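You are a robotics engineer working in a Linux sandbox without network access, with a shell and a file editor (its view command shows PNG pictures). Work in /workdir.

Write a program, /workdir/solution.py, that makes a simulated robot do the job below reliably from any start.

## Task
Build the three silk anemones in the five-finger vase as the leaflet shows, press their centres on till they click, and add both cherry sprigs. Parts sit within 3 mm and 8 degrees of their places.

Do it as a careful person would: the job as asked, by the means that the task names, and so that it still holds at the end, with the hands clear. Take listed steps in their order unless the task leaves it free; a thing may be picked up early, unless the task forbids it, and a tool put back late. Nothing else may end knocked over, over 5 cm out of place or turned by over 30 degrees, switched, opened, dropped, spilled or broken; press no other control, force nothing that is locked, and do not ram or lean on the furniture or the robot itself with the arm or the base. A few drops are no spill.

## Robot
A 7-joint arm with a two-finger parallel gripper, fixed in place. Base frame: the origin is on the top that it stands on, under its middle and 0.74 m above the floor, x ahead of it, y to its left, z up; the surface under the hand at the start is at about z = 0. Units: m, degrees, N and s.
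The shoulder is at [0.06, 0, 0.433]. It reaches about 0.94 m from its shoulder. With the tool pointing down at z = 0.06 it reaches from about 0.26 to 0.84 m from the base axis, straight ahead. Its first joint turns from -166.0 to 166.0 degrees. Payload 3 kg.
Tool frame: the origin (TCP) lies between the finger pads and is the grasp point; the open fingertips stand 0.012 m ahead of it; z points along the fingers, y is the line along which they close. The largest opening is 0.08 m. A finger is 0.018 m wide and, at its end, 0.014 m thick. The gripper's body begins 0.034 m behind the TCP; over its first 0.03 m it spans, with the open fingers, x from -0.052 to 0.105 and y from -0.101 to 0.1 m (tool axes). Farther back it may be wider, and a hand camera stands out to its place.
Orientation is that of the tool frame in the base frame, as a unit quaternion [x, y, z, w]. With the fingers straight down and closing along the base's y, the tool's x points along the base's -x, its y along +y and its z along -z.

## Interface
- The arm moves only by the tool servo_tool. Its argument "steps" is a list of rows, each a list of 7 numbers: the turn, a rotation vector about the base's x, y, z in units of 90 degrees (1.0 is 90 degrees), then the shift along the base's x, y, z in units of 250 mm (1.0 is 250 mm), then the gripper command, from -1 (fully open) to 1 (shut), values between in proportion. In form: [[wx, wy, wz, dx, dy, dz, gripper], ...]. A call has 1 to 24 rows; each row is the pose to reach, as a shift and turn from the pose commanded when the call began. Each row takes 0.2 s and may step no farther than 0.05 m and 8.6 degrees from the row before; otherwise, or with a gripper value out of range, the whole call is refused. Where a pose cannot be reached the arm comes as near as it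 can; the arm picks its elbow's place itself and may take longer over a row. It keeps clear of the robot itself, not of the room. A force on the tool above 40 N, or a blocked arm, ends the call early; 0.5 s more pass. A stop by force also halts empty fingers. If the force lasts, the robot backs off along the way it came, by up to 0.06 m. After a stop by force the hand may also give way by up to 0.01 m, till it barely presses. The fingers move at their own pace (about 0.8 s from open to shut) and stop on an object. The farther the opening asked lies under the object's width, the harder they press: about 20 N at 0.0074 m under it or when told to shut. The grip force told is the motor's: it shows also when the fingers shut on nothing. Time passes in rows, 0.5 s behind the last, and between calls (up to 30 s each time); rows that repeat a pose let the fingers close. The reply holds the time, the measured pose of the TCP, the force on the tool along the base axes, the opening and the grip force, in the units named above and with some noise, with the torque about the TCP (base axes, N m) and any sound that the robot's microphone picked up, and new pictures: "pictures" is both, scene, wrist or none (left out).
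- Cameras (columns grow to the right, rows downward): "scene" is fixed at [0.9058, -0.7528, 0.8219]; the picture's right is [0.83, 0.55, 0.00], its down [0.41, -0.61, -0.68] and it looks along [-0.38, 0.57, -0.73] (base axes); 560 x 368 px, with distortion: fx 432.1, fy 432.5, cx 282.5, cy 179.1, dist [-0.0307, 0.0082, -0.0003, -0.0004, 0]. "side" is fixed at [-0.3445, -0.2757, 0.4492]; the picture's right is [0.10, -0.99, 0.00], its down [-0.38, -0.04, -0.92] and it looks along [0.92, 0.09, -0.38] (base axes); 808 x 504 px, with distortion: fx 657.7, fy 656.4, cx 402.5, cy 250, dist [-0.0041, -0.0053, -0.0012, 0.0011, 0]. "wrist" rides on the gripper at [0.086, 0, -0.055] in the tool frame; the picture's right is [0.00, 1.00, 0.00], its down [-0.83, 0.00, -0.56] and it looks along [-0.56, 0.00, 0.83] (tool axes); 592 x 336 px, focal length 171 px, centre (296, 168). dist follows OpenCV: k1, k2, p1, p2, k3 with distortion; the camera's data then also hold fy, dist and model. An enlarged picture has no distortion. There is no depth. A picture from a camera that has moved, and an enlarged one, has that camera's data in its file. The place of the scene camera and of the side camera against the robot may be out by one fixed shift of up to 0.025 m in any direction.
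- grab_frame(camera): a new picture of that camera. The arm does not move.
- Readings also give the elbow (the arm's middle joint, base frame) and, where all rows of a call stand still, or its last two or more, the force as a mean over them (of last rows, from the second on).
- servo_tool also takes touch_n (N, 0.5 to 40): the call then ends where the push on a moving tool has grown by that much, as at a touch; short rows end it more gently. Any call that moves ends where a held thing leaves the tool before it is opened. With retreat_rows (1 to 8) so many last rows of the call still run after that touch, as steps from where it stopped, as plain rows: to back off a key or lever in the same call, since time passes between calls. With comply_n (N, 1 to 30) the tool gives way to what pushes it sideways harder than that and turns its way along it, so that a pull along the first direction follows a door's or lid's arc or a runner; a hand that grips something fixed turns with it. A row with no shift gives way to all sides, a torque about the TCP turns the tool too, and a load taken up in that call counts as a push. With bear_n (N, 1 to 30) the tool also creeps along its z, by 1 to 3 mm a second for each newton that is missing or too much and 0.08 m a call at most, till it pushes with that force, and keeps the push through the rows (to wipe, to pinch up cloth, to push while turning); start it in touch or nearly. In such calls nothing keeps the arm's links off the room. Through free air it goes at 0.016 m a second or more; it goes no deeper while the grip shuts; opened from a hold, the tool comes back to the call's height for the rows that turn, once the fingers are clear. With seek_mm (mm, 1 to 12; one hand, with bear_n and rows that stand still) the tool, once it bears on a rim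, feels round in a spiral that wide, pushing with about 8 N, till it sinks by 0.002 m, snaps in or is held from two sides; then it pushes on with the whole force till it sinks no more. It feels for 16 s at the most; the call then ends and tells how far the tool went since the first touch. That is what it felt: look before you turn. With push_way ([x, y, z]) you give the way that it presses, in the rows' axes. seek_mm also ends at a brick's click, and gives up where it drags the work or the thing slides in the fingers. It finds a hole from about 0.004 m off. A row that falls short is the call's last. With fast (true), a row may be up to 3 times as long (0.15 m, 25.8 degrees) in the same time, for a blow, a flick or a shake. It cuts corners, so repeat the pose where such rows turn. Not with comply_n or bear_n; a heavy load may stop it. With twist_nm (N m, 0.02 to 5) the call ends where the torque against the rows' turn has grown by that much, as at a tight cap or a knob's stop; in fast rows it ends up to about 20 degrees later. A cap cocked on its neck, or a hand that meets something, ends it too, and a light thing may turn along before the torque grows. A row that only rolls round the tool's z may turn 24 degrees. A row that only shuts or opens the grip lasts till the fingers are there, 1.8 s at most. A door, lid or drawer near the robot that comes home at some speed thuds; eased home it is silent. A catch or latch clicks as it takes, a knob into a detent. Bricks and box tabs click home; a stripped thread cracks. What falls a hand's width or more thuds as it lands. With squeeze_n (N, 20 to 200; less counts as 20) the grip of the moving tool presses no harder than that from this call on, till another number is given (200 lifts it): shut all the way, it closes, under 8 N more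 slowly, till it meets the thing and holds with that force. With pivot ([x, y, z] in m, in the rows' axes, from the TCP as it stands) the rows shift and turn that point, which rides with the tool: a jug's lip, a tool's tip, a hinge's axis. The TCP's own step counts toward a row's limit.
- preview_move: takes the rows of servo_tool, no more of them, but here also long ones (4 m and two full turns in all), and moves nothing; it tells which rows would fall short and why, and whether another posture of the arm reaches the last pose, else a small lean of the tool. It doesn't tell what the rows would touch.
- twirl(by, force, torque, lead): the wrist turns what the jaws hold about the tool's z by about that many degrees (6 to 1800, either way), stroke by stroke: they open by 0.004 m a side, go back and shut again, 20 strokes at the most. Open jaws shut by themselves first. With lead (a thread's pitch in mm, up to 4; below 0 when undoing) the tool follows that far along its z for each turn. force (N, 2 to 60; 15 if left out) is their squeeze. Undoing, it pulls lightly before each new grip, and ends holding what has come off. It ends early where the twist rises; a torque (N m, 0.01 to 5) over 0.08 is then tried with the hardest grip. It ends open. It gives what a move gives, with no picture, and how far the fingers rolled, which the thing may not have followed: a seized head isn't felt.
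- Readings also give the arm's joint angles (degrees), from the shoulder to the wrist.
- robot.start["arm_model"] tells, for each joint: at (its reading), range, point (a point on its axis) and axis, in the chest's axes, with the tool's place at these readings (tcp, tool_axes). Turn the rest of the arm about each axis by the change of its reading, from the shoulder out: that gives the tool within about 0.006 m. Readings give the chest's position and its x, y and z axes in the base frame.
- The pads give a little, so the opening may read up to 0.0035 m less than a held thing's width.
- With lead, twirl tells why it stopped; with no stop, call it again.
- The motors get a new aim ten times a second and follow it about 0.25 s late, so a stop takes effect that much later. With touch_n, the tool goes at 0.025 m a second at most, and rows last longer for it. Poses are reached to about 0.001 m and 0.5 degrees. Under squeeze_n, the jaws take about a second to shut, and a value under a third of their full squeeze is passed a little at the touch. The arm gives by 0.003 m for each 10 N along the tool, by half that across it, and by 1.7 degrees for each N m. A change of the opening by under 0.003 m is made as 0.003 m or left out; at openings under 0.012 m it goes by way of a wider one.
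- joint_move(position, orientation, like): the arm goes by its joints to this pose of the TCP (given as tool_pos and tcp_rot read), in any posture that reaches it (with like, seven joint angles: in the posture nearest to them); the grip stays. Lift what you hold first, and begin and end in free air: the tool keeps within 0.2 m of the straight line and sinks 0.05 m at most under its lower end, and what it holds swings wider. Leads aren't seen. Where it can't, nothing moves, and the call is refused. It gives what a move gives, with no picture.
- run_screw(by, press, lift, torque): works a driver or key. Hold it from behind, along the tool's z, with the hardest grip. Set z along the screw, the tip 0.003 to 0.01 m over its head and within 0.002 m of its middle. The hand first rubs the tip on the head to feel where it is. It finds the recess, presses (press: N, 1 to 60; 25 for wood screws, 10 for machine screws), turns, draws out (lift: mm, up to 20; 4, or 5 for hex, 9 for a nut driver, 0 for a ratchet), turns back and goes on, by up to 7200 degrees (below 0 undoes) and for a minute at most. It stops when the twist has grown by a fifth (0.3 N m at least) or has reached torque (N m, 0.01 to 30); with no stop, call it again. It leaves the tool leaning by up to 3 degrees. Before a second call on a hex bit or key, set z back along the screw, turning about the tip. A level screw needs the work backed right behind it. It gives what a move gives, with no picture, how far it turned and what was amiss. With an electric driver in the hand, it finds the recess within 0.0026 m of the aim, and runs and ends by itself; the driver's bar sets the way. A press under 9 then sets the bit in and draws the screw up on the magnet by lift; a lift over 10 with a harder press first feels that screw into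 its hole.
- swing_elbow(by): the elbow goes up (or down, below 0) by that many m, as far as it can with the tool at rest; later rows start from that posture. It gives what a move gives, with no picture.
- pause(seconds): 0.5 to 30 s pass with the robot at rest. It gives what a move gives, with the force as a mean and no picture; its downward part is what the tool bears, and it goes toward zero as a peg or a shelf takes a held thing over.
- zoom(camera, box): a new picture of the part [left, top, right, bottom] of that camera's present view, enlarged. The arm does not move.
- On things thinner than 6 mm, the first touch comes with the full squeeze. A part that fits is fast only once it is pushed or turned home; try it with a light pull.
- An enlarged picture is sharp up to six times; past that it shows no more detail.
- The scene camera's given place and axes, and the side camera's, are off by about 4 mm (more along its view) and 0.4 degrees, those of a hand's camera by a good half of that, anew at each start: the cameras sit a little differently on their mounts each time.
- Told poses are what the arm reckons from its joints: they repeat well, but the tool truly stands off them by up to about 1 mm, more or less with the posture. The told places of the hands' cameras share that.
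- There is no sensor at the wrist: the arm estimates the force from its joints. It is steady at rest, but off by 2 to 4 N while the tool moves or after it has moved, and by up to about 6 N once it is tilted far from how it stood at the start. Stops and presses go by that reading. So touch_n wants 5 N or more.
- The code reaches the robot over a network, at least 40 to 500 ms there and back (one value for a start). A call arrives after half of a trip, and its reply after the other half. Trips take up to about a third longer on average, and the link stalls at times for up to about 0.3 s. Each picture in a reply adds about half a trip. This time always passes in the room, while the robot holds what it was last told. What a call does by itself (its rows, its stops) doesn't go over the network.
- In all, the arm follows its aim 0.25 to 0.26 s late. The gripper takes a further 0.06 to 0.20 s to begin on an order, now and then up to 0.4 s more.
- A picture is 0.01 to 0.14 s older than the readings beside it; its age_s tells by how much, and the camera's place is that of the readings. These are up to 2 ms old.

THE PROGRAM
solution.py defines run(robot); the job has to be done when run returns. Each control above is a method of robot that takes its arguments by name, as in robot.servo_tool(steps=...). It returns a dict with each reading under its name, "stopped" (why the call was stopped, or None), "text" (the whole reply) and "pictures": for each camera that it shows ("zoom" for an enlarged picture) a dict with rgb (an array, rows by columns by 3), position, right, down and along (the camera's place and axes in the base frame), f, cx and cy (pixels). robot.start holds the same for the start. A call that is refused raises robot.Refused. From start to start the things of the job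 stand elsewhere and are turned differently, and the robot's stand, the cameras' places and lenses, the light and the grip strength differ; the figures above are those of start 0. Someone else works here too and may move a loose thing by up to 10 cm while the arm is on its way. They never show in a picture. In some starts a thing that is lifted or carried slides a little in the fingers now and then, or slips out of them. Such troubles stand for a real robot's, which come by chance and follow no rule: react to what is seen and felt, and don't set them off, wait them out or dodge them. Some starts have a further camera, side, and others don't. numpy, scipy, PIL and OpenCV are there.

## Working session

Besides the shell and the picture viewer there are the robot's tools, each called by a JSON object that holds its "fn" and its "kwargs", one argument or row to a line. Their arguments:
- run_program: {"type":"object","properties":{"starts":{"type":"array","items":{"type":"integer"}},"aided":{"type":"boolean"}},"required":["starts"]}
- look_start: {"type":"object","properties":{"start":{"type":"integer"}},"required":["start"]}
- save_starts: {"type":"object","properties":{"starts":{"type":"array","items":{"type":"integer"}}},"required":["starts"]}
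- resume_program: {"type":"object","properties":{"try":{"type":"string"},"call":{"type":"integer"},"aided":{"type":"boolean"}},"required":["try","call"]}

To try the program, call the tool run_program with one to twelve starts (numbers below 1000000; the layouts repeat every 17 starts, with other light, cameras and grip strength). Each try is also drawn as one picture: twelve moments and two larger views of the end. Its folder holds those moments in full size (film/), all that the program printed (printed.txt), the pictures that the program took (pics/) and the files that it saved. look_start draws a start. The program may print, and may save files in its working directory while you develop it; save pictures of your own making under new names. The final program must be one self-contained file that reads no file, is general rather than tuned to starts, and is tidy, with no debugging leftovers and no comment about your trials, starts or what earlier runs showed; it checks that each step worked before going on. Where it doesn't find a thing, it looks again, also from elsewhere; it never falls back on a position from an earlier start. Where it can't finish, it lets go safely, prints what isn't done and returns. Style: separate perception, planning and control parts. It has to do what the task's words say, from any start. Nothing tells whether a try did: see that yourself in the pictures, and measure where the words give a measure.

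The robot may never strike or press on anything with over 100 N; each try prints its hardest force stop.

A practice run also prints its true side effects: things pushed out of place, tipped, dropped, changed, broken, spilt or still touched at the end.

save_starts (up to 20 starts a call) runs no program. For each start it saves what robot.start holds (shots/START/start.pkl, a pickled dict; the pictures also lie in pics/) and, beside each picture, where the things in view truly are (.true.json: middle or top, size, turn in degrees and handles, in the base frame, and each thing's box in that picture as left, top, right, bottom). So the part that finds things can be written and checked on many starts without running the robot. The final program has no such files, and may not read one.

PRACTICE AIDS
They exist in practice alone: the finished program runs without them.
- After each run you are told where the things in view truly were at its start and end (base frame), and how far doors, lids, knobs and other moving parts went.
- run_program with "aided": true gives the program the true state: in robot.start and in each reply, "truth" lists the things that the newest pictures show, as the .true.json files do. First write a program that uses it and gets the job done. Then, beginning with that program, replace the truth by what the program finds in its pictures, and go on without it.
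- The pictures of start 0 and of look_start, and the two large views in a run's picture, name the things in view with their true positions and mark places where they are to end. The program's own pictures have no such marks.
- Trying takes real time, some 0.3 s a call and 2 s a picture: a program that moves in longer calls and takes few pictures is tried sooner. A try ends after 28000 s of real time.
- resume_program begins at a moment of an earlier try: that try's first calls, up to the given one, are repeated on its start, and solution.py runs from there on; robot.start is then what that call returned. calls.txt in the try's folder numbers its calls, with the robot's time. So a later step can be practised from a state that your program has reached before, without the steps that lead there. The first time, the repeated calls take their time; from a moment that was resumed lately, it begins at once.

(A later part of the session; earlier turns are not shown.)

```bash
cd /workdir; python3 dev/rep.py 65 | cut -c1-900; cat dev/src/26_parts.py
```

```text
065_start145  
  4 short stem green: [114] slid 5.1 w 4.7 held [72.68 0.02 80.25] [-0.67 0. -0.74];
065_start146  
  0 short stem green: [89] slid 5.2 w 5.0 held [57.83 -0.1 91.86] [-0.54 -0. -0.84];
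  4 short stem green: [126] slid 5.6 w 5.0 held [58.16 -0.91 92.39] [-0.54 0. -0.84];
  low: still_held[47]0.44 <genexpr><pin[66]0.29
065_start147  
  0 short stem green: [79] slid 5.4 w 4.8 held [58.38 -0.4 92.18] [-0.54 0. -0.84];
  4 short stem green: [115] slid 5.5 w 4.8 held [58.67 0.28 92.41] [-0.54 -0. -0.84];
  4 centre dark: [517] elbow swung 0.084 0.04 [-82. 3. 39. 164. 83. 6. -36.] [-82. -13. 38. 170. 68. 17. -20.];
  3 sprig pink: [601] posture off [-92. 0. 53. 163. 65. 14. 52.] [ 43. -0. -43. -0. 1. 0. -1.];
  low: <genexpr><pin[59]0.42 <genexpr><pin[59]0.42
065_start148  
  0 short stem green: [81] slid 9.2 w 4.4 held [86.5 0.32 63.94] [-0.81 -0. -0.59]; [86] slid 9.0 w 4.4 held [82.34 0.69 69.66] [-0.77 -0. -0.64];
  4 short stem green: [124] slid 7.7 w 4.0 held [74.71 0.04 79.45] [-0.68 0. -0.73]; [133] DEPTH short stem 4 10.8 28.3; [134] insert false; [136] slid 5.1 w 4.0 held [78.74 -0.24 75.32] [-0.72 0.01 -0.7 ]; [138] slid 19.5 w 4.0 held [87.62 0.04 90.98] [-0.68 -0. -0.73];
  0 centre dark: [515] posture off [-96. -0. 73. 153. 22. 38. -52.] [ 52. 0. -53. -0. -0. 0. 0.];
  1 sprig pink: [624] elbow swung 0.087 0.045 [ -8. 16. -31. 163. 34. 26. -13.] [ -3. 1. -44. 167. 10. 32. 4.];
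  low: <genexpr><pin[86]0.41 <genexpr><pin[86]0.41
065_start149  
  : [21] locate_vase false; [43] locate_vase false; [80] set_down centre; [94] find dark centre [ 0.49 -0.16 0.01]; [102] FALLEN centre (array([ 494.45, -162.17, 10.15]), array([0., 0., 1.])) 0.59;
  2 small ring white: [506] pick Missing the white small ring isn't where it should be; [506] find white small ring [ 0.86 -0.17 0.01]; [514] FALLEN small ring (array([ 813.07, -119.52, 8. ]), array([0., 0., 1.])) 0.79;
  low: vase<locate_vase[7, 8, 9, 10]0.28 vase<locate_vase[17, 18, 19, 20]0.30 vase<locate_vase[27, 28, 29, 30]0.27 at[116]0.03
065_start150  
  : [35] set_down centre;
  4 centre dark: [504] pick Missing the centre isn't where it should be; [504] find dark centre [ 0.43 -0.37 0.01]; [516] FALLEN centre None 0.3; [516] look_again !!; [534] FALLEN centre (array([382.65, 49.2 , 10.15]), array([0., 0., 1.])) 0.71;
  1 sprig pink: [650] slid 5.6 w 17.0 held [89.69 -0.15 69.81] [-0.79 0. -0.61];
  low: at[22]0.28 at[22]0.16 at[22]0.18 at[22]0.27 at[22]0.24 at[22]0.23 at[22]0.23 at[22]0.27 at[29]0.25 at[29]0.16 at[29]0.16 at[29]0.16 at[29]0.21 at[29]0.23 at[29]0.20 at[29]0.23 at[29]0.28 at[105]0.00 at[106]0.04 at[107]0.00 at[142]0.00 at[142]0.00 at[142]0.00 at[142]0.00 at[142]0.00 at[142]0.00 at[142]0.00 at[142]0.00 at[142]0.00 at[142]0.00 at[145]0.00 at[145]0.00 at[145]0.00 at[145]0.00 at[145]0.00 at[145]0.00 at[145]0.00 at[145]0.00 at[145]0.00 at[145]0.00
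065_start151  
  0 short stem green: [81] slid 5.3 w 4.4 held [57.97 -0.05 92.46] [-0.53 0. -0.85];
  4 short stem green: [121] slid 6.6 w 4.4 held [74.98 0.34 80.06] [-0.67 -0. -0.74];
  0 centre dark: [469] ~ heard: thud | stopped: the held thing left the tool F [0.9 0.2 0.4]; [470] check_hold Missing the centre isn't where it should be; [470] find dark centre [ 0.39 -0.29 0.15]; [479] FALLEN centre (array([ 387.74, -293.29, 10.15]), array([0., 0., 1.])) 0.61;
065_start152  
  0 short stem green: [69] elbow swung 0.096 0.045 [ 83. 16. -32. 167. 26. 32. -16.] [ 87. 1. -45. 170. 2. 39. 0.];
  4 short stem green: [120] slid 6.7 w 4.8 held [-84.12 -1.05 68.3 ] [ 0.77 0.01 -0.64]; [122] slid 4.2 w 4.8 held [-87.25 -0.38 70.69] [ 0.77 0. -0.64]; [124] slid 8.1 w 4.8 held [-92.95 -0.62 76.26] [ 0.77 0.01 -0.64]; [126] held not seen; [133] slid 5.2 w 4.8 held [-90.27 0.28 79.41] [ 0.75 -0. -0.66];
  0 small ring red: [390] elbow swung 0.093 0.044 [-14. 8. 29. 162. -26. 5. -32.] [-26. -6. 51. 165. 23. 14. -68.];
  2 small ring white: [433] pick Missing the white small ring isn't where it should be; [433] find white small ring [0.61 0.16 0.01]; [442] FALLEN small ring (array([664.08, 200.85, 8. ]), array([0., 0., 1.])) 0.88;
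  low: at[20]0.25 at[20]0.22 at[20]0.23 at[20]0.21 at[20]0.22 at[20]0.23 at[20]0.24 at[20]0.21 at[20]0.24 mouth<m_entry[22]0.43 at[94]0.10 at[95]0.00 at[96]0.03
065_start153  
  0 short stem green: [76] slid 4.3 w 4.8 held [ 39.92 -0.3 100.77] [-0.37 0. -0.93];
  0 calyx green: [145] slid 7.1 w 26.2 held [-2.88 1.38 14.92] [ 0.03 -0.1 -0.99];
  0 large ring red: [246] slid 6.7 w 57.8 held [-1.6 2.61 14.93] [ 0.02 -0.1 -0.99];
  low: <genexpr><pin[81]0.44 <genexpr><pin[81]0.44
065_start154  
  : [38] set_down white large ring; [59] find white large ring [ 0.46 -0.32 0.01]; [73] FALLEN large ring (array([ 460.93, -319.04, 9. ]), array([0., 0., 1.])) 0.86; [85] set_down white large ring; [92] find white large ring [ 0.47 -0.32 0.01]; [104] FALLEN large ring (array([ 469.96, -319.2 , 9. ]), array([0., 0., 1.])) 0.85;
  low: at[13]0.22
065_start155  
  : [39] set_down calyx; [55] find green calyx [ 0.64 -0.07 0.01]; [63] FALLEN calyx (array([640.27, -69.82, 5. ]), array([0., 0., 1.])) 0.96;
  0 small ring red: [387] pick Missing the red small ring isn't where it should be; [387] find red small ring [ 0.6 -0.25 0.01]; [395] FALLEN small ring (array([ 670.22, -261.76, 8. ]), array([0., 0., 1.])) 0.97;
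  low: at[81]0.05 at[82]0.08 at[83]0.00
065_start156  
  0 short stem green: [81] slid 4.5 w 4.7 held [57.5 0.67 93.01] [-0.53 -0. -0.85];
  4 short stem green: [120] slid 4.3 w 5.0 held [ 40.43 0.32 100.19] [-0.37 0. -0.93];
  2 centre dark: [571] insert false; [571] bring Trouble no way to put the centre in place; [571] set_down centre; [587] find dark centre [ 0.56 -0.21 0.01]; [597] FALLEN centre (array([ 559.94, -210.54, 10.15]), array([0., 0., 1.])) 0.64;
  low: still_held[75]0.36 <genexpr><pin[80]0.43 <genexpr><pin[80]0.35


def rod_edges(picture, spot, pieces, low, **traits):
    """The silhouette of convex pieces on one axis, from a height up; each piece has a weight."""
    edges = []
    for outline, weight in pieces:
        if outline[-1][0] > low + 0.002:
            cut = ((low, outline[0][1]),) + outline[1:] if outline[0][0] < low else outline
            edge = outline_edge(picture, spot, cut, **traits)
            keep = (edge.points - spot.foot) @ spot.axis > (low + 0.0005 if low else -1)
            for other, _ in pieces:
                if other is not outline and other[-1][0] > low + 0.002:
                    keep &= ~covered(picture, edge.points, spot, other)
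            edges.append(replace(edge.only(keep), weight=weight))
    return edges


def foot_edge(picture, kind, spot):
    """The end of a rod, as far as it shows past the rod's wider top."""
    top, traits = (kind.outline[2:], {"darker": True}) if kind is SPRIG else (kind.outline[1:], {"colour": "green"})
    edge = circle_edge(picture, spot, 0.0005, SHAFT_RADIUS, 36, **traits)
    down = unit(picture.project(spot.foot) - picture.project(spot.at(0.01)))
    edge = replace(edge.only(edge.normals @ down > 0.4), weight=0.4)
    return edge.only(~covered(picture, edge.points, spot, top) & ~picture.behind_hand(edge.points))


def foot_shows(picture, kind, spot, blockers):
    edge = foot_edge(picture, kind, spot)
    edge = edge.only(~hidden_by(blockers, picture.eye, edge.points))
    if edge.weight < 0.2 or not picture.inside(picture.project(edge.points), 3).all():
        return False
    found, strength = nearest_steps(picture, edge, 1.5)
    if edge.colour:
        strength *= 1 - picture.sample(picture.colour(edge.colour), found + 4 * edge.normals)
    return strength.mean() > 0.45


def stick_edges(picture, part, spot):
    """The edges of a stem or a sprig; where it stands in a hole, that hole's rim is one of them."""
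    kind = part.kind
    if part.sunk:
        end = circle_edge(picture, spot, part.sunk, Rack.BORE_RADIUS, 24, darker=True, weight=0.5)
        end = end.only(~covered(picture, end.points, spot, ((part.sunk, SHAFT_RADIUS), (0.06, SHAFT_RADIUS)), 0.0)
                       & ~covered(picture, end.points, spot, kind.outline[2:], 0.002))
    else:
        end = foot_edge(picture, kind, spot)
    if kind in STEMS:
        shaft, collar, pin = ((0, SHAFT_RADIUS), kind.outline[1]), kind.outline[1:4], kind.outline[4:]
        return [end] + rod_edges(picture, spot, [(shaft, 0.35), (collar, 0.3), (pin, 0.35)], part.sunk, colour="green")
    head = outline_edge(picture, spot, kind.outline[2:], colour="pink", weight=0.3, rough=True)
    shaft = rod_edges(picture, spot, [(((0, 0.0037), (0.066, SHAFT_RADIUS)), 0.9)], part.sunk, darker=True)[0]
    return [end, head, shaft.only(~covered(picture, shaft.points, spot, kind.outline[2:], 0.003))]


def centre_edges(picture, spot):
    """Its string of gold beads, and its dark outline away from them."""
    beads = circle_edge(picture, spot, BEADS_HEIGHT, BEADS_RADIUS, 48, colour="gold", beads=True, weight=0.7)
    body = outline_edge(picture, spot, CENTRE.outline, darker=True, weight=0.8)
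    heights = (body.points - spot.foot) @ spot.axis
    return [beads.only(~hidden_by(balls(spot.at(np.array([0.006, 0.0115])), 0.0085), picture.eye, beads.points)),
            body.only((heights < 0.006) | (heights > 0.0145)), replace(body, rough=True, weight=0.3)]


def part_edges(picture, part, spot):
    """The edges of a part at this spot."""
    kind = part.kind
    if kind in RODS:
        return stick_edges(picture, part, spot)
    if kind is CENTRE:
        return centre_edges(picture, spot)
    facing = unit(picture.eye - spot.foot) @ spot.axis
    weight = min(1, 2 * abs(facing))
    hole = circle_edge(picture, spot, kind.rise if facing > 0 else COUNTERSINK, HOLE_RADIUS, 24,
                       darker=True, weight=0.4 * weight)
    if kind is CALYX and facing < -0.4:
        return [circle_edge(picture, spot, *kind.outline[1], 64, colour="green", weight=0.4), hole,
                circle_edge(picture, spot, 0.0, HOLE_RADIUS + COUNTERSINK, 32, weight=0.2)]
    if kind is CALYX:
        rim = (circle_edge(picture, spot, kind.rise, 0.0135, 64) if facing > 0.4
               else outline_edge(picture, spot, kind.outline))
        return [replace(rim, colour="green", weight=0.6), hole]
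    hub = circle_edge(picture, spot, kind.rise if facing > 0 else 0.0, HUB_RADIUS, 48, weight=0.6 * weight)
    petals = outline_edge(picture, spot, [(height - 0.001, radius - 0.001) for height, radius in kind.outline[1:]],
                          colour=part.colour if part.colour in COLOURS else "plain", weight=0.6, rough=True)
    return [petals] + [edge.only(seen_through(picture, edge.points, spot, kind.height - 0.001, kind.radius - 0.001)
                                 | (facing < 0)) for edge in (hub, hole)]


def fit_part(part, pictures, frame, spread, radius, blockers=()):
    """Where the pictures show the part, and the fit."""
    fit = Fit(lambda picture, move: part_edges(picture, part, part.spot.in_base(move)),
              pictures, frame, spread, blockers=blockers).run(radius)
    return part.spot.in_base(fit.move), fit


def fit_resting(part, picture, radius, blockers):
    """Fit a part on the table or in the rack; a rod that has dropped back into its hole may lean there."""
    upright = part.spot.axis[2] > 0.9
    lean, spin = 1.5 if part.sunk else 0.0, 0.0 if upright else 4.0
    frame = Pose(part.spot.at(part.sunk) if upright else part.middle, np.eye(3))

    def fit_at(spot):
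        return fit_part(replace(part, spot=spot), [picture], frame, [radius / 2, radius / 2, 0.0002, lean, lean, spin],
                        radius, blockers)
    first = fit_at(part.spot)
    if not part.sunk or first[1].support > 0.6:
        return first
    axes = unit(UP + heading(YAWS[::4]) * np.tan(np.radians(Rack.LEAN)))
    best = max((fit_at(Spot(frame.p - axis * part.sunk, axis)) for axis in axes), key=lambda found: found[1].score)
    return best if best[1].score > first[1].score + 0.15 else first


def blossoms_show(picture, spot):
    """Whether a sprig's head shows at this spot; from above it hides the shaft."""
    return np.mean(picture.colour_at("pink", circle(spot.at(0.1), spot.axis, 0.006, 16), 0.0)) > 0.4


def fit_from(part, start, picture, spread, radius, blockers=()):
    """Fit a held part, beginning with it at this spot."""
    fit = Fit(lambda picture, move: part_edges(picture, part, start.in_base(move)), [picture], picture.tool, spread,
              blockers=blockers)
    fit.search(radius).refine((9, 7, 6, 5, 4, 3, 2.5, 2))
    return start.in_base(fit.move), fit


def swung(spot, tool, roll, swing):
    """The spot turned between the fingers by these degrees."""
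    R = turn(tool.R @ np.radians([roll, swing, 0]))
    return spot.in_base(Pose(tool.p - R @ tool.p, R))


def slid(kind, spot, picture, length):
    """A held rod slid down by this length and swung so that its foot shows at the same place."""
    sight, grip = unit(spot.foot - picture.eye), spot.at(kind.hold)
    foot = spot.foot + sight * length / max(-sight @ spot.axis, 0.3)
    return Spot(foot, unit(grip - foot))


def fit_held_rod(part, picture, blockers):
    """The nearest swing at which the rod's foot shows; a stem's collar then tells how far it has slid."""
    def sound(found):
        return found[1].support > SURE and foot_shows(picture, part.kind, found[0], blockers)
    first = fit_part(part, [picture], picture.tool, [0.001, 0.0007, 0.001, 1.5, 2, 0], 0.005, blockers)
    others = (fit_from(part, swung(part.spot, picture.tool, 0, swing), picture, [0.002, 0.002, 0.004, 3, 3, 0], 0.004,
                       blockers) for size in range(0, 28, 3) for swing in {size, -size})
    spot, fit = best = next(filter(sound, chain([first], others)), first)
    if part.kind in STEMS and fit.support < 0.8:
        for length in (-0.008, -0.004, 0.004, 0.008, 0.012, 0.016):
            other = fit_from(part, slid(part.kind, spot, picture, length), picture, [0.001] * 3 + [1, 1, 0], 0.002,
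                             blockers)
            if sound(other) and other[1].support > max(fit.support + 0.12, best[1].support):
                best = other
    return best


def fit_held(part, picture, blockers):
    """Where the part sits in the fingers; it may have slid or swung since it was last seen."""
    if part.kind in RODS:
        return fit_held_rod(part, picture, blockers)
    spot, best = fit_part(part, [picture], picture.tool, [0.002, 0.0007, 0.001, 1.5, 4, 0], 0.005)
    score = best.score + 0.06
    for roll, swing in [(roll, swing) for swing in (0, -16, 16, -32, 32) for roll in (0, -12, 12)]:
        if best.support > 0.72:
            break
        other, fit = fit_from(part, swung(part.spot, picture.tool, roll, swing), picture,
                              [0.005, 0.002, 0.005, 12, 12, 0], 0.012)
        if fit.score - 0.002 * abs(swing) > score:
            spot, best, score = other, fit, fit.score - 0.002 * abs(swing)
    return spot, best


def shaft_share(part, picture, points, blockers):
    """The share of these places at which a rod like this one shows; a half if they are out of sight."""
    points = points[~picture.behind_hand(points, 0.0015) & ~hidden_by(blockers, picture.eye, points)
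                    & picture.inside(picture.project(points))]
    if len(points) < 3:
        return 0.5
    if part.kind in STEMS:
        return np.mean(picture.colour_at("green", points) > 0.4)
    side = unit(np.cross(part.spot.axis, picture.eye - points[0])) * 0.0065
    middle, left, right, bark = (picture.sample(picture.tones, picture.project(where))[:, 2] for where in (
        points, points - side, points + side, part.spot.at(part.sunk + np.linspace(0.002, 0.03, 15))))
    stands_out = (middle < np.minimum(left, right) - 0.15) | (middle < np.maximum(left, right) - 0.6)
    return np.mean(stands_out & (middle < np.percentile(bark, 80) + 0.25) | (picture.colour_at("pink", points) > 0.4))


def still_held(part, picture, blockers):
    """False where the picture shows that the held part has left its spot: a rod has to end where it should."""
    if part.kind in RODS:
        end, axis = part.spot.at(part.sunk), part.spot.axis
        beyond = unit(np.cross(axis, np.cross(picture.eye - end, axis)))
        own, past = (shaft_share(part, picture, segment(end + way * near, end + way * far, 0.0007), blockers)
                     for way, near, far in ((axis, 0.002, 0.012), (beyond, 0.0075, 0.011)))
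        _log("SHOWN", own, past)
        return own >= 0.5 >= past
    spot, fit = fit_part(part, [picture], picture.tool, [0.002, 0.001, 0.001, 3, 4, 0], 0.005)
    return fit.support > 0.3 and np.linalg.norm(np.cross(spot.foot - part.spot.foot, part.spot.axis)) < 0.003


def fit_mouth(mouth, pictures, radius, blockers=()):
    fit = Fit(lambda picture, move: mouth_edges(picture, mouth.in_base(move)), pictures,
              Pose(mouth.foot, np.eye(3)), [radius / 2, radius / 2, 0.0002, 0, 0, 0], blockers=blockers).run(radius)
    return mouth.in_base(fit.move), fit


def fit_pin(stack, pictures, radius, blockers=()):
    """Fit the stem by its pin and by the topmost of the parts on it."""
    stem, top = stack[0], stack[-1]

    def edges_of(picture, move):
        spot = stem.spot.in_base(move)
        if top is stem:
            return part_edges(picture, stem, spot)
        pin = stem.kind.outline[4:]
        low = (top.spot.at(top.kind.rise) - stem.spot.foot) @ stem.spot.axis
        edges = rod_edges(picture, spot, [(pin, 1.0)], low, colour="green")
        return edges + [replace(edge, weight=edge.weight * 0.5).only(~covered(picture, edge.points, spot, pin))
                        for edge in part_edges(picture, top, top.spot.in_base(move))]
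    frame = Pose(stem.spot.at(stem.sunk), frame_about(stem.spot.axis))
    spread = [radius / 4, radius / 4, 0.0003, 0.7, 0.7, 0]
    return max((Fit(edges_of, pictures, frame, spread, blockers=blockers).run(reach) for reach in (radius, radius / 3)),
               key=lambda fit: fit.support)


def sits_home(part, stack, pictures, blockers):
    """Whether the pictures show the part at its spot on top of the stack, or in the empty tube."""
    if part.kind is SPRIG:
        return all(blossoms_show(picture, part.spot) for picture in pictures)
    frame = Pose(part.spot.at(part.sunk), frame_about(part.spot.axis))
    if part.kind in STEMS:
        return fit_part(part, pictures, frame, [0.0005, 0.0005, 0.002, 1, 1, 0], 0.006, blockers)[1].support > 0.35
    stem, bare = stack[0], part.kind is not CENTRE

    def edges_of(picture, move):
        return [edge.only(~(bare & covered(picture, edge.points, stem.spot, stem.kind.outline[4:])))
                for edge in part_edges(picture, part, part.spot.in_base(move))]
    aside = 0.0004 * len(pictures)
    fit = Fit(edges_of, pictures, frame, [aside, aside, 0.004, 2, 2, 0], blockers=blockers).run(0.006)
    spot = part.spot.in_base(fit.move)
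    height = (spot.foot - part.spot.foot) @ part.spot.axis
    _log("SEAT", part, round(height * 1000, 2), angle_between(spot.axis, part.spot.axis).round(1), round(fit.support, 2))
    return (fit.support > 0.35 and angle_between(spot.axis, part.spot.axis) < 10
            and (abs(height) < 0.0023 if bare else -0.004 < height < 0.008))


def resting_spots(kind, place, pictures):
    """The ways in which a part that shows at this place may lie there, the likeliest first."""
    if kind in RODS:
        seen_at, test = (0.092, ("bark", 0.005, 0.06)) if kind is SPRIG else (kind.height / 2, ("green", 0.01, 0.11))
        spots = [Spot(place + UP * 0.006 - axis * seen_at, axis) for axis in heading(np.radians(range(0, 360, 4)))]
        evidence = np.array([rod_evidence(pictures, spot, *test) for spot in spots])
        evidence = ndimage.gaussian_filter1d(evidence, 1.5, mode="wrap")
        peaks = np.flatnonzero(evidence == ndimage.maximum_filter1d(evidence, 15, mode="wrap"))
        return [Spot(spots[i].at(slide), spots[i].axis)
                for i in peaks[np.argsort(-evidence[peaks])[:2]] for slide in (0.0, -0.022, 0.022)]
    tilts, sides = (np.radians([40, 75, 105, 140]), YAWS[::4]) if kind in RINGS else ([np.pi / 2], YAWS[::2])
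    axes = [UP, -UP] + [UP * np.cos(tilt) + side * np.sin(tilt) for tilt in tilts for side in heading(sides)]
    return [resting(kind, place, axis) for axis in axes]


def resting(kind, middle, axis):
    """The spot at which the part lies on the table with its middle over a place."""
    lowest = min(height * axis[2] - radius * np.hypot(*axis[:2]) for height, radius in kind.outline)
    return Spot((middle - axis * kind.height / 2) * [1, 1, 0] - UP * lowest, axis)


def petals_match(ring, pictures):
    """Whether petals of the ring's colour reach as far as its rim, and no farther."""
    def share(grow):
        rim = circle(ring.spot.at(ring.kind.height - 0.002), ring.spot.axis, ring.kind.radius + grow, 24)
        return np.mean([picture.sample(likeness(picture, ring.colour), picture.project(rim)) for picture in pictures])
    return share(-0.005) > 0.45 > share(0.004)


def fit_fallen(kind, colour, spots, pictures, blockers):
    """The part as it lies, fitted from the best of several first guesses; None if none holds.

    Each picture rates a fit by itself, as views from different postures differ by a millimetre or two.
    """
    found, score, tilt = None, 0.3, 6 if kind in RODS else 12
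    for start in spots:
        part = Part(kind, colour, start)
        frame = Pose(part.middle, np.eye(3))
        fit = fit_part(part, pictures, frame, [0.008] * 3 + [tilt] * 3, 0.016, blockers)[1]
        part.spot = start.in_base(fit.refine((6, 5, 4, 3, 2.5, 2)).move)
        views = [fit_part(part, [picture], frame, [0.001] * 3 + [2] * 3, 0.003, blockers)[1] for picture in pictures]
        lowest = part.spheres()[:, 2].min()
        rating = np.mean([view.score for view in views]) - 30 * max(lowest - 0.003, -0.002 - lowest, 0.0)
        if (rating > score and min(view.support for view in views) > 0.25
                and (kind not in RINGS or petals_match(part, pictures))):
            found, score = part, rating
        if score > 0.75:
            break
    if found and kind not in RODS and found.spheres()[:, 2].min() < 0.003:
        axis = found.spot.axis
        found.spot = resting(kind, found.middle, UP * np.sign(axis[2]) if abs(axis[2]) > 0.985 else axis)
    _log("FALLEN", kind.name, found and (found.middle * 1000, found.spot.axis), round(score, 2))
    return found


# ======================================================================================
# Perception: what is known of the room
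# ======================================================================================

@dataclass
class Scene:
    table: Table = None
    vase: Vase = None
    rack: Rack = None
    leaflet: Leaflet = None
    loose: list = field(default_factory=list)
    stacks: list = field(default_factory=lambda: [[] for _ in range(5)])   # what each tube holds, from below

    @property
    def parts(self):
        return self.loose + [part for stack in self.stacks for part in stack]

    @property
    def known(self):
        return all(thing is not None for thing in (self.vase, self.rack, self.leaflet))

    def stock(self, kind, colour):
        return [part for part in self.loose if part.kind is kind and part.colour == colour]

    def spheres(self, without=()):
        things = [thing for thing in [self.vase, self.rack, self.leaflet] + self.parts
                  if thing is not None and not any(thing is other for other in without)]
        return np.vstack([thing.spheres() for thing in things])

    def screens(self, without=()):
        """What may hide a thing from the camera."""
        return np.vstack([robot_stand(), self.spheres(without) + [0, 0, 0, 0.001]])

    def walls(self):
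        """The room's walls run along the table behind the leaflet and past the end it stands at."""
        table = self.table
        along, across, _ = np.sign(table.local(self.leaflet.middle + self.leaflet.across * Leaflet.DEPTH))
        plate = np.array(STAND)[CORNERS, np.arange(3)]
        end = max(Table.HALF[0] + 0.07, (along * table.local(plate)[:, 0]).max() + 0.03)
        return [(table.share(0, across), -across * table.across),
                (table.place([along * end, 0, 0]), -along * table.along)]

    def entry(self, tube):
        """What the next part of this tube goes to first: the mouth, or the tip of the stem's pin."""
        stack = self.stacks[tube]
        return Spot(stack[0].spot.at(stack[0].kind.height), stack[0].spot.axis) if stack else self.vase.mouth(tube)

    def seat(self, tube, kind):
        """Where the next part of this tube belongs."""
        stack = self.stacks[tube]
        if not stack:
            mouth = self.vase.mouth(tube)
            return Spot(mouth.at(-Vase.DEPTH), mouth.axis)
        stem = stack[0]
        below = sum(part.kind.rise + part.kind.play for part in stack)
        return Spot(stem.spot.at(stem.kind.height - PIN_LENGTH + below + kind.play), stem.spot.axis)

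    def move_stack(self, tube, move):
        for part in self.stacks[tube]:
            part.spot = part.spot.in_base(move)

    def move_vase(self, vase):
        """The vase is the same either way round; it keeps the nearer of the two headings."""
        self.vase = self.vase or vase
        spin = turn(UP * ((vase.yaw - self.vase.yaw + np.pi / 2) % np.pi - np.pi / 2))
        move = Pose(vase.middle - spin @ self.vase.middle, spin)
        self.vase = Vase(vase.middle, self.vase.yaw + rotvec_of(spin)[2])
        for tube in range(5):
            self.move_stack(tube, move)
```

```bash
cd /workdir; awk -v a=0 -v b=70 -F'[][]' '$2>=a && $2<=b' runs/065_start149/log.txt | cut -c1-220 | grep -v '^\[[0-9]*\] *\(hop\|line\)' | head -70; cat dev/f.py | head -30
```

```text
[21]   fit fit_vase<locate_vase [7, 8, 9, 10] sup 0.28 vis 4.10 [-0.77  6.15  0.  ] [ 0.    0.   -0.41] [0.25 0.32 0.25 0.3 ] [ 1.25 -3.14 -1.1 ] [ 0.01 -0.08 -0.06]
[21] !! locate_vase false
[43]   fit fit_vase<locate_vase [17, 18, 19, 20] sup 0.30 vis 4.11 [-1.2   7.08  0.  ] [ 0.    0.   -0.45] [0.29 0.28 0.31 0.31] [ 1.41 -3.26 -2.24] [-0.03 -0.06 -0.04]
[43] !! locate_vase false
[65]   fit fit_vase<locate_vase [27, 28, 29, 30] sup 0.27 vis 4.11 [-0.75  7.09  0.  ] [ 0.    0.   -0.45] [0.24 0.25 0.29 0.29] [ 0.94 -2.98 -2.25] [-0.03 -0.01 -0.01]
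[67] survey -> red large ring [ 669. -128.]; centre [193. -76.]; centre [ 276. -316.]; calyx [ 363. -372.]; red small ring [ 503. -380.]; blue large ring [ 556. -275.]; white large ring [ 666. -353.]; blue small ring [ 7
[67] pick centre [193.42 -75.53   0.  ] pitch -40 cost 1.79 q [ -0.  29. -13. 164.  -6.  27.  -8.]
"""f.py cols scale run:n,n,n ... : montage of overlays (or plain pictures with p prefix)"""
from data import *
import os
ims=[]
for a in sys.argv[3:]:
    r,ns=a.split(':'); r='%03d_start%s'%(int(r.split('_')[0]),r.split('_')[1])
    for n in ns.split(','):
        f=f'/workdir/runs/{r}/f{int(n.strip("p")):03d}.png'
        if n[0]=='p' or not os.path.exists(f):
            im=pic(r,int(n.strip('p'))).rgb.copy()
        else: im=cv2.imread(f)[:,:,::-1].copy()
        if not os.environ.get('W'): im=im[:,96:496].copy()
        cv2.putText(im,a.split(':')[0]+':'+n,(4,22),0,0.7,(255,255,0),2); ims.append(im)
mont(ims,int(sys.argv[1]),float(sys.argv[2]))
```

```bash
cd /workdir; cat dev/src/24_fit.py
```

```text
# ======================================================================================
# Perception: fitting known shapes to the edges in close pictures
# ======================================================================================

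SURE = 0.42    # the share of a shape's edges that a picture has to bear out


@dataclass
class Edge:
    """Points on one edge of a thing, in the base frame, with their outward normals in a picture."""
    points: np.ndarray
    normals: np.ndarray
    colour: str = None       # what lies inside it
    darker: bool = False     # whether the inside has to be darker than the outside
    weight: float = 1.0      # the share it has in the fit
    rough: bool = False      # only good for finding the thing, not for measuring it
    beads: bool = False      # a string of beads of the colour, not a step in colour

    def only(self, keep):
        return replace(self, points=self.points[keep], normals=self.normals[keep],
                       weight=self.weight * np.mean(keep) if len(keep) else 0.0)


def loop_edge(picture, points, **traits):
    uv = picture.project(points)
    normals = unit((np.roll(uv, -1, 0) - np.roll(uv, 1, 0))[:, ::-1] * [1, -1])
    return Edge(points, normals * np.sign(np.sum(normals * (uv - uv.mean(0)))), **traits)


def circle_edge(picture, spot, height, radius, count=40, **traits):
    return loop_edge(picture, circle(spot.at(height), spot.axis, radius, count), **traits)


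def outline_edge(picture, spot, outline, count=56, **traits):
    """The silhouette of a convex round shape."""
    points = np.vstack([circle(spot.at(height), spot.axis, radius, 60) for height, radius in outline])
    uv = picture.project(points)
    hull = cv2.convexHull(uv.astype(np.float32), returnPoints=False)[:, 0]
    hull = np.append(hull, hull[0])
    run = np.append(0, np.cumsum(np.linalg.norm(np.diff(uv[hull], axis=0), axis=1)))
    even = np.linspace(0, run[-1], count, endpoint=False)
    return loop_edge(picture, np.stack([np.interp(even, run, points[hull, i]) for i in range(3)], 1), **traits)


def covered(picture, points, spot, outline, grow=0.0004):
    """Which points appear inside the silhouette of a convex round shape."""
    shape = np.vstack([circle(spot.at(height), spot.axis, radius + grow, 24) for height, radius in outline])
    hull = cv2.convexHull(picture.project(shape).astype(np.float32))
    return np.array([cv2.pointPolygonTest(hull, (float(u), float(v)), False) > 0
                     for u, v in picture.project(points)], bool)


def seen_through(picture, points, spot, height, radius):
    """Which points are seen through a round opening above them."""
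    way = picture.eye - points
    middle = spot.at(height)
    crossing = points + way * ((middle - points) @ spot.axis / (way @ spot.axis))[:, None]
    return np.linalg.norm(crossing - middle, axis=1) < radius


def hidden_by(spheres, eye, points):
    """Which points lie behind any of the spheres."""
    if not len(spheres) or not len(points):
        return np.zeros(len(points), bool)
    way, rel = points - eye, spheres[:, :3] - eye
    length = np.linalg.norm(way, axis=1)[:, None]
    along = way @ rel.T / length
    return np.any((np.sum(rel * rel, 1) - along ** 2 < spheres[:, 3] ** 2) & (along < length) & (along > 0), 1)


def contrast(picture, image, uv, normals, span, darker):
    """Strength, 0 to 1, of the step in colour across each place."""
    inner, outer = picture.sample(image, uv - span * normals), picture.sample(image, uv + span * normals)
    step = (outer - inner) / (inner + outer + 16).mean(-1, keepdims=True) * 2
    size = np.maximum(step.mean(-1), 0) if darker else np.sqrt(np.mean(step * step, -1))
    return size * size / (size * size + 0.012)


def bead_share(picture, edge, uv, blur=0.0):
    """How much of the beads' colour shows round each place."""
    blur = max(blur, 0.0005 * picture.scale(edge.points[0]))
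    return picture.sample(cv2.GaussianBlur(picture.colour(edge.colour), (0, 0), blur), uv) * 3


def best_shift(picture, edges, radius):
    """The shift in pixels, within a radius, at which the edges match the picture best."""
    step = max(radius / 14, 0.8)
    shifts = np.mgrid[-14:15, -14:15].reshape(2, -1).T * step
    shifts = shifts[np.linalg.norm(shifts, axis=1) <= radius]
    image = cv2.GaussianBlur(picture.smooth, (0, 0), 0.45 * step)
    score = -0.06 * np.sum(shifts ** 2, 1) / radius ** 2 * sum(edge.weight for edge in edges)
    for edge in edges:
        uv = picture.project(edge.points) + shifts[:, None]
        span = (3.0 if edge.rough else 1.1) * step + 0.5
        strength = contrast(picture, image, uv, edge.normals, span, edge.darker)
        if edge.beads:
            strength = np.minimum(bead_share(picture, edge, uv, 0.45 * step), 1)
        elif edge.colour:
            inner, outer = (picture.sample(picture.colour(edge.colour), uv + side * (span + 1) * edge.normals)
                            for side in (-1, 1))
            strength *= (0.2 + 0.8 * inner) * (1 - 0.5 * outer)
        score += edge.weight * (strength * picture.inside(uv)).mean(1)
    return shifts[score.argmax()]


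def nearest_steps(picture, edge, radius):
    """Where the edge lies in the picture, looking along each normal, and how strong it is there."""
    uv = picture.project(edge.points)
    offsets = np.arange(-radius - 1.5, radius + 1.6, 0.5)
    across = uv[:, None] + offsets[:, None] * edge.normals[:, None]
    profile = picture.sample(picture.smooth, across)
    step = profile[:, 4:] - profile[:, :-4]
    size = np.maximum(step.mean(-1), 0) if edge.darker else np.linalg.norm(step, axis=-1)
    if edge.beads:
        size = bead_share(picture, edge, across[:, 2:-2])
    offsets = offsets[2:-2]
    best = 1 + (size * np.exp(-0.5 * (offsets / radius) ** 2))[:, 1:-1].argmax(1)
    before, peak, after = (size[np.arange(len(uv)), best + i] for i in (-1, 0, 1))
    nudge = 0.5 * (before - after) / np.minimum(before - 2 * peak + after, -1e-6)
    found = uv + (offsets[best] + 0.5 * np.clip(nudge, -1.5, 1.5))[:, None] * edge.normals
    if edge.beads:
        return found, np.minimum(peak, 1) * (np.abs(nudge) < 1.5)
    strength = contrast(picture, picture.smooth, found, edge.normals, 1.5, edge.darker) * (np.abs(nudge) < 1.5)
    if edge.colour:
        strength *= 0.15 + 0.85 * picture.sample(picture.colour(edge.colour), found - 2.5 * edge.normals)
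    return found, strength


class Fit:
    """Moves a shape, within what is known of it beforehand, till its edges lie on the pictures'.

    edges_of(picture, move) gives the edges of the shape after the rigid move (a Pose). The shape
    may shift along and turn about the axes of `frame` by about `spread` (three lengths, three
    angles in degrees); with camera_spread the hand camera's mounting error is fitted as well.
    """

    def __init__(self, edges_of, pictures, frame, spread, camera_spread=np.zeros(6), blockers=()):
        self.edges_of, self.pictures, self.frame, self.blockers = edges_of, pictures, frame, blockers
        self.spread = np.concatenate([spread, camera_spread]) * np.tile(np.repeat([1, np.pi / 180], 3), 2)
        self.first_error = pictures[0].error
        self.x = np.zeros(12)
        self.support = self.visible = 0.0
        self.supports = [0.0] * len(pictures)

    @property
    def score(self):
        """For telling rival fits apart."""
        return self.support * min(self.visible, 1.0)

    @property
    def move(self):
        return self._move(self.x)

    @property
    def camera_error(self):
        return self.first_error + (self.x * self.spread)[6:]

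    def _move(self, x):
        shift, spin = (x * self.spread)[:6].reshape(2, 3) @ self.frame.R.T
        R = turn(spin)
        return Pose(self.frame.p + shift - R @ self.frame.p, R)

    def _edges(self, picture):
        whole = self.edges_of(picture, self.move)
        edges = [edge.only(picture.inside(picture.project(edge.points), 3) & ~picture.behind_hand(edge.points)
                           & ~hidden_by(self.blockers, picture.eye, edge.points)) for edge in whole]
        return [edge for edge in edges if len(edge.points) > 2]

    def _solve(self, matches, tolerance):
        """Matches: picture, points, places found, normals, weights. Returns the misses in pixels."""
        unmoved = [self.move.to_tool(match[1]) for match in matches]
        weights = np.concatenate([match[4] for match in matches])

        def misses(x):
            move = self._move(x)
            if self.spread[6:].any():
                for picture in self.pictures:
                    picture.correct(self.first_error + (x * self.spread)[6:])
            return np.concatenate([np.sum((picture.project(move.to_base(points)) - found) * normals, 1)
                                   for points, (picture, _, found, normals, _) in zip(unmoved, matches)])
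        miss = misses(self.x)
        slope = np.stack([(misses(self.x + 1e-3 * nudge) - miss) / 1e-3 if spread else 0 * miss
                          for nudge, spread in zip(np.eye(12), self.spread)], 1)
        change = np.zeros(12)
        for _ in range(6):
            trust = weights * 24 / (1 + ((miss + slope @ change) / tolerance) ** 2) / tolerance ** 2
            change = -np.linalg.solve(slope.T @ (trust[:, None] * slope) + np.eye(12), slope.T @ (trust * miss) + self.x)
        self.x = self.x + change
        return misses(self.x)

    def search(self, radius):
        """Coarse step: shift the edges as a whole, by up to this many metres."""
        matches = []
        for picture in self.pictures:
            edges = self._edges(picture)
            if edges:
                points = np.vstack([edge.points for edge in edges])
                pixels = max(radius * picture.scale(points.mean(0)), 3.0)
                found = picture.project(points) + best_shift(picture, edges, pixels)
                matches += [(picture, points, found, np.broadcast_to(way, found.shape),
                             np.full(len(points), (pixels / 14 + 1) ** -2 * pixels ** 2 / len(points)))
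                            for way in np.eye(2)]
        if matches:
            self._solve(matches, pixels)
        return self

    def refine(self, radii=(4.0, 2.5, 2.0)):
        """Fine steps: draw each edge point to the nearest step in colour."""
        for radius in radii:
            matches, whole = [], dict.fromkeys(self.pictures, 1e-9)
            for picture in self.pictures:
                for edge in self._edges(picture):
                    if not edge.rough:
                        found, strength = nearest_steps(picture, edge, radius)
                        matches.append((picture, edge.points, found, edge.normals,
                                        strength * edge.weight / len(found)))
                        whole[picture] += edge.weight
            if not matches:
                self.support = self.visible = 0.0
                break
            borne = np.concatenate([match[4] for match in matches]) * (np.abs(self._solve(matches, radius / 3)) < 1.3)
            self.support, self.visible = borne.sum() / sum(whole.values()), np.mean(list(whole.values()))
            self.supports = [borne[[match[0] is picture for match in matches for _ in match[4]]].sum() / whole[picture]
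                             for picture in self.pictures]
        return self

    def run(self, radius):
        return self.search(radius).search(radius / 4).refine()


def mouth_edges(picture, mouth, empty=True):
    edges = [circle_edge(picture, mouth, 0.0, Vase.RIM_RADIUS, 32, weight=0.4)]
    if empty:
        bore = circle_edge(picture, mouth, -Vase.FUNNEL_DEPTH, Vase.BORE_RADIUS, 24, darker=True, weight=0.6)
        edges.append(bore.only(seen_through(picture, bore.points, mouth, 0.0, Vase.FUNNEL_RADIUS)))
    return edges


def fit_vase(vase, pictures, radius, camera_spread=np.zeros(6), filled=(), blockers=()):
    """The vase as the pictures show it, and the fit."""
    def edges_of(picture, move):
        return [edge for tube in range(5)
                for edge in mouth_edges(picture, vase.mouth(tube).in_base(move), tube not in filled)]
    spread = [radius, radius, 0, 0, 0, 300 * radius]
    fit = Fit(edges_of, pictures, Pose(vase.middle, np.eye(3)), spread, camera_spread, blockers).run(radius)
    fit.refine()
    return Vase(fit.move.to_base(vase.middle), vase.yaw + rotvec_of(fit.move.R)[2]), fit
```

```bash
cd /workdir; awk -v a=0 -v b=70 -F'[][]' '$2>=a && $2<=b' runs/065_start149/log.txt | cut -c1-420; cat dev/dbg.py | head -80; cd dev; W=1 python3 f.py 3 0.7 65_149:7,8,9,10,p27,p28
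```

```text
[21]   fit fit_vase<locate_vase [7, 8, 9, 10] sup 0.28 vis 4.10 [-0.77  6.15  0.  ] [ 0.    0.   -0.41] [0.25 0.32 0.25 0.3 ] [ 1.25 -3.14 -1.1 ] [ 0.01 -0.08 -0.06]
[21] !! locate_vase false
[43]   fit fit_vase<locate_vase [17, 18, 19, 20] sup 0.30 vis 4.11 [-1.2   7.08  0.  ] [ 0.    0.   -0.45] [0.29 0.28 0.31 0.31] [ 1.41 -3.26 -2.24] [-0.03 -0.06 -0.04]
[43] !! locate_vase false
[65]   fit fit_vase<locate_vase [27, 28, 29, 30] sup 0.27 vis 4.11 [-0.75  7.09  0.  ] [ 0.    0.   -0.45] [0.24 0.25 0.29 0.29] [ 0.94 -2.98 -2.25] [-0.03 -0.01 -0.01]
[67] survey -> red large ring [ 669. -128.]; centre [193. -76.]; centre [ 276. -316.]; calyx [ 363. -372.]; red small ring [ 503. -380.]; blue large ring [ 556. -275.]; white large ring [ 666. -353.]; blue small ring [ 772. -323.]; white small ring [ 866. -171.]; calyx [ 176. -361.]; centre [  74. -345.]; calyx [ 113. -423.]; long stem [ 172. -250.]; short stem [  44. -281.]; short stem [  87. -270.]; sprig [ 130. -2
[67] pick centre [193.42 -75.53   0.  ] pitch -40 cost 1.79 q [ -0.  29. -13. 164.  -6.  27.  -8.]


# ---------------- development hooks ----------------
import pickle as _pk, time as _t, traceback as _tb, re as _re, sys as _sys
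np.set_printoptions(precision=2, suppress=True, linewidth=200)
_N = {'pic': 0, 'call': -1, 'job': None}
_LOG = open('log.txt', 'w')
def _log(*a): print(f"[{_N['call']}]", *a, file=_LOG, flush=True)
_zoom0 = Arm._zoom
def _zoom1(self, *a):
    p = _zoom0(self, *a); _N['pic'] += 1; _N['call'] += 1; p.n = _N['pic']
    d = dict(p.data); d['rgb'] = cv2.imencode('.png', np.asarray(d['rgb']))[1]
    _pk.dump((d, p.tool.p, p.tool.R, p.opening, p.error, p.cast), open(f"p{p.n:03d}.pkl", 'wb'))
    return p
Arm._zoom = _zoom1
_read0 = Arm._read
def _read1(self, r):
    _read0(self, r); _N['call'] += 1; _N['truth'] = r.get('truth') or _N.get('truth')
    t = r['text']
    t = _re.sub('the force on the tool changed by as much.*', 'TOUCH', t)
    rest = [l for l in t.split('\n') if not _re.match(r'(stops so far|joints allow|mean force|clock|tool_pos|tcp_rot|contact_force|moment|grip_width|gripper_force|joint angles|elbow|chest)', l) and l.strip()]
    if rest and _N['call'] > 0: _log('   ~', ' | '.join(rest)[:260], 'F', self.force)
Arm._read = _read1
_run0 = Fit.run
def _run1(self, radius):
    _run0(self, radius)
    who = _sys._getframe(1).f_code.co_name + '<' + _sys._getframe(2).f_code.co_name
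    x = self.x * self.spread
    _log('  fit', who, [getattr(p, 'n', 0) for p in self.pictures], 'sup %.2f vis %.2f' % (self.support, self.visible), x[:3] * 1e3, np.degrees(x[3:6]), *([np.round(self.supports, 2)] if len(self.pictures) > 1 else []), *((x[6:9] * 1e3, np.degrees(x[9:])) if self.spread[6:].any() else ()))
    for p in self.pictures:
        im = p.rgb.copy()
        for e in self._edges(p):
            for u, v in p.project(e.points): cv2.circle(im, (int(u), int(v)), 0, (255, 0, 255) if e.rough else (255, 255, 0), -1)
        cv2.putText(im, f"{getattr(p, 'n', 0)} {who} {self.support:.2f}", (4, 328), 0, 0.5, (255, 255, 0), 1)
        cv2.imwrite(f"f{getattr(p, 'n', 0):03d}.png", im[:, :, ::-1])
    return self
Fit.run = _run1
def _wrap(name, before=None, after=None):
    cls = next((c for c in (Job, Lookout, Mover) if hasattr(c, name)), None)
    f = getattr(cls, name)
    def g(self, *a, **k):
        if before: _log(name, before(self, *a, **k))
        try: r = f(self, *a, **k)
        except Trouble as e:
            if not getattr(e, 'seen', 0): _log('!!', name, type(e).__name__, e); e.seen = 1
            raise
        out = after and after(self, r)
        if out: _log(*((out,) if out.startswith('!!') else (name, '->', out)))
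        return r
    setattr(cls, name, g)
def _state(self, step):
    _pk.dump(_dump(self), open(f"state{_N['call']:04d}.pkl", 'wb'))
    return f"{step.tube} {step.kind.name} {step.colour} cpu {_t.process_time():.0f}"
def _dump(j):
    s = j.scene
    P = lambda p: (p.kind.name, p.colour, p.spot.foot, p.spot.axis, p.sunk)
    return dict(table=vars(s.table), **{k: getattr(s, k) and (getattr(s, k).middle, getattr(s, k).yaw) for k in ('vase', 'rack', 'leaflet')},
                loose=[P(p) for p in s.loose], stacks=[[P(p) for p in st] for st in s.stacks], err=j.arm.camera_error, q=j.arm.q, cast=j.arm.cast)
_wrap('do_step', _state, lambda j, r: r and f"!! GAVE UP {r}")
_loose = lambda j, r: '; '.join(f"{p} {(p.spot.foot[:2]*1e3).round()}" + ('' if p.spot.axis[2] > 0.9 else f" ax {p.spot.axis.round(1)}") for p in j.scene.loose)
_wrap('survey', None, lambda j, r: _loose(j, r) + f" vase {j.scene.vase}")
_wrap('pick', lambda j, p, plan, *a: f"{p} {p.spot.foot*1e3} pitch {pitch_of(p.spot.in_tool(plan.work)):.0f} cost {plan.cost:.2f} q {np.degrees(plan.q).round()}", lambda j, r: j.mover.held and f"w {j.arm.opening*1e3:.1f} held {j.mover.held.foot*1e3} {j.mover.held.axis}")
_wrap('measure_held', None, lambda j, r: '!! held not seen' if r is None else ('!! slid ' if r > 0.004 else '') + f"{r*1e3:.1f} w {j.arm.opening*1e3:.1f} held {j.mover.held.foot*1e3} {j.mover.held.axis}")
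_wrap('set_down', lambda j: f"!! {j.mover.part}")
for _n in ('place', 'press', 'travel', 'take', 'check_hold', 'bring', 'shift', 'overview'): _wrap(_n)
for _n in ('measure_entry', 'still_holds', 'sees_home', 'insert', 'release', 'locate_vase', 'reach'): _wrap(_n, None, lambda j, r, n=_n: not r and f"!! {n} false")
_wrap('find', lambda j, k, c, near=None: f"!! {c} {k.name} {near}", lambda j, r: f"{r}"); _wrap('look_again', lambda j, **k: '!!', _loose)
_wrap('examine', lambda j, k, c, place: place * 1e3)
_runjob = run
class _Proxy:
    def __init__(s, r): s.r = r
    def __getattr__(s, n):
        f = getattr(s.r, n)
        if n in ('start', 'Refused'): return f
        def g(**k):
            try: out = f(**k)
            except s.r.Refused as e:
                _log('REFUSED', n, str(e)[:60], np.round(k.get('like', 0))); raise
            if n in ('grab_frame', 'preview_move'): _N['call'] += 1
            if n == 'servo_tool' and _N.get('last'):
```

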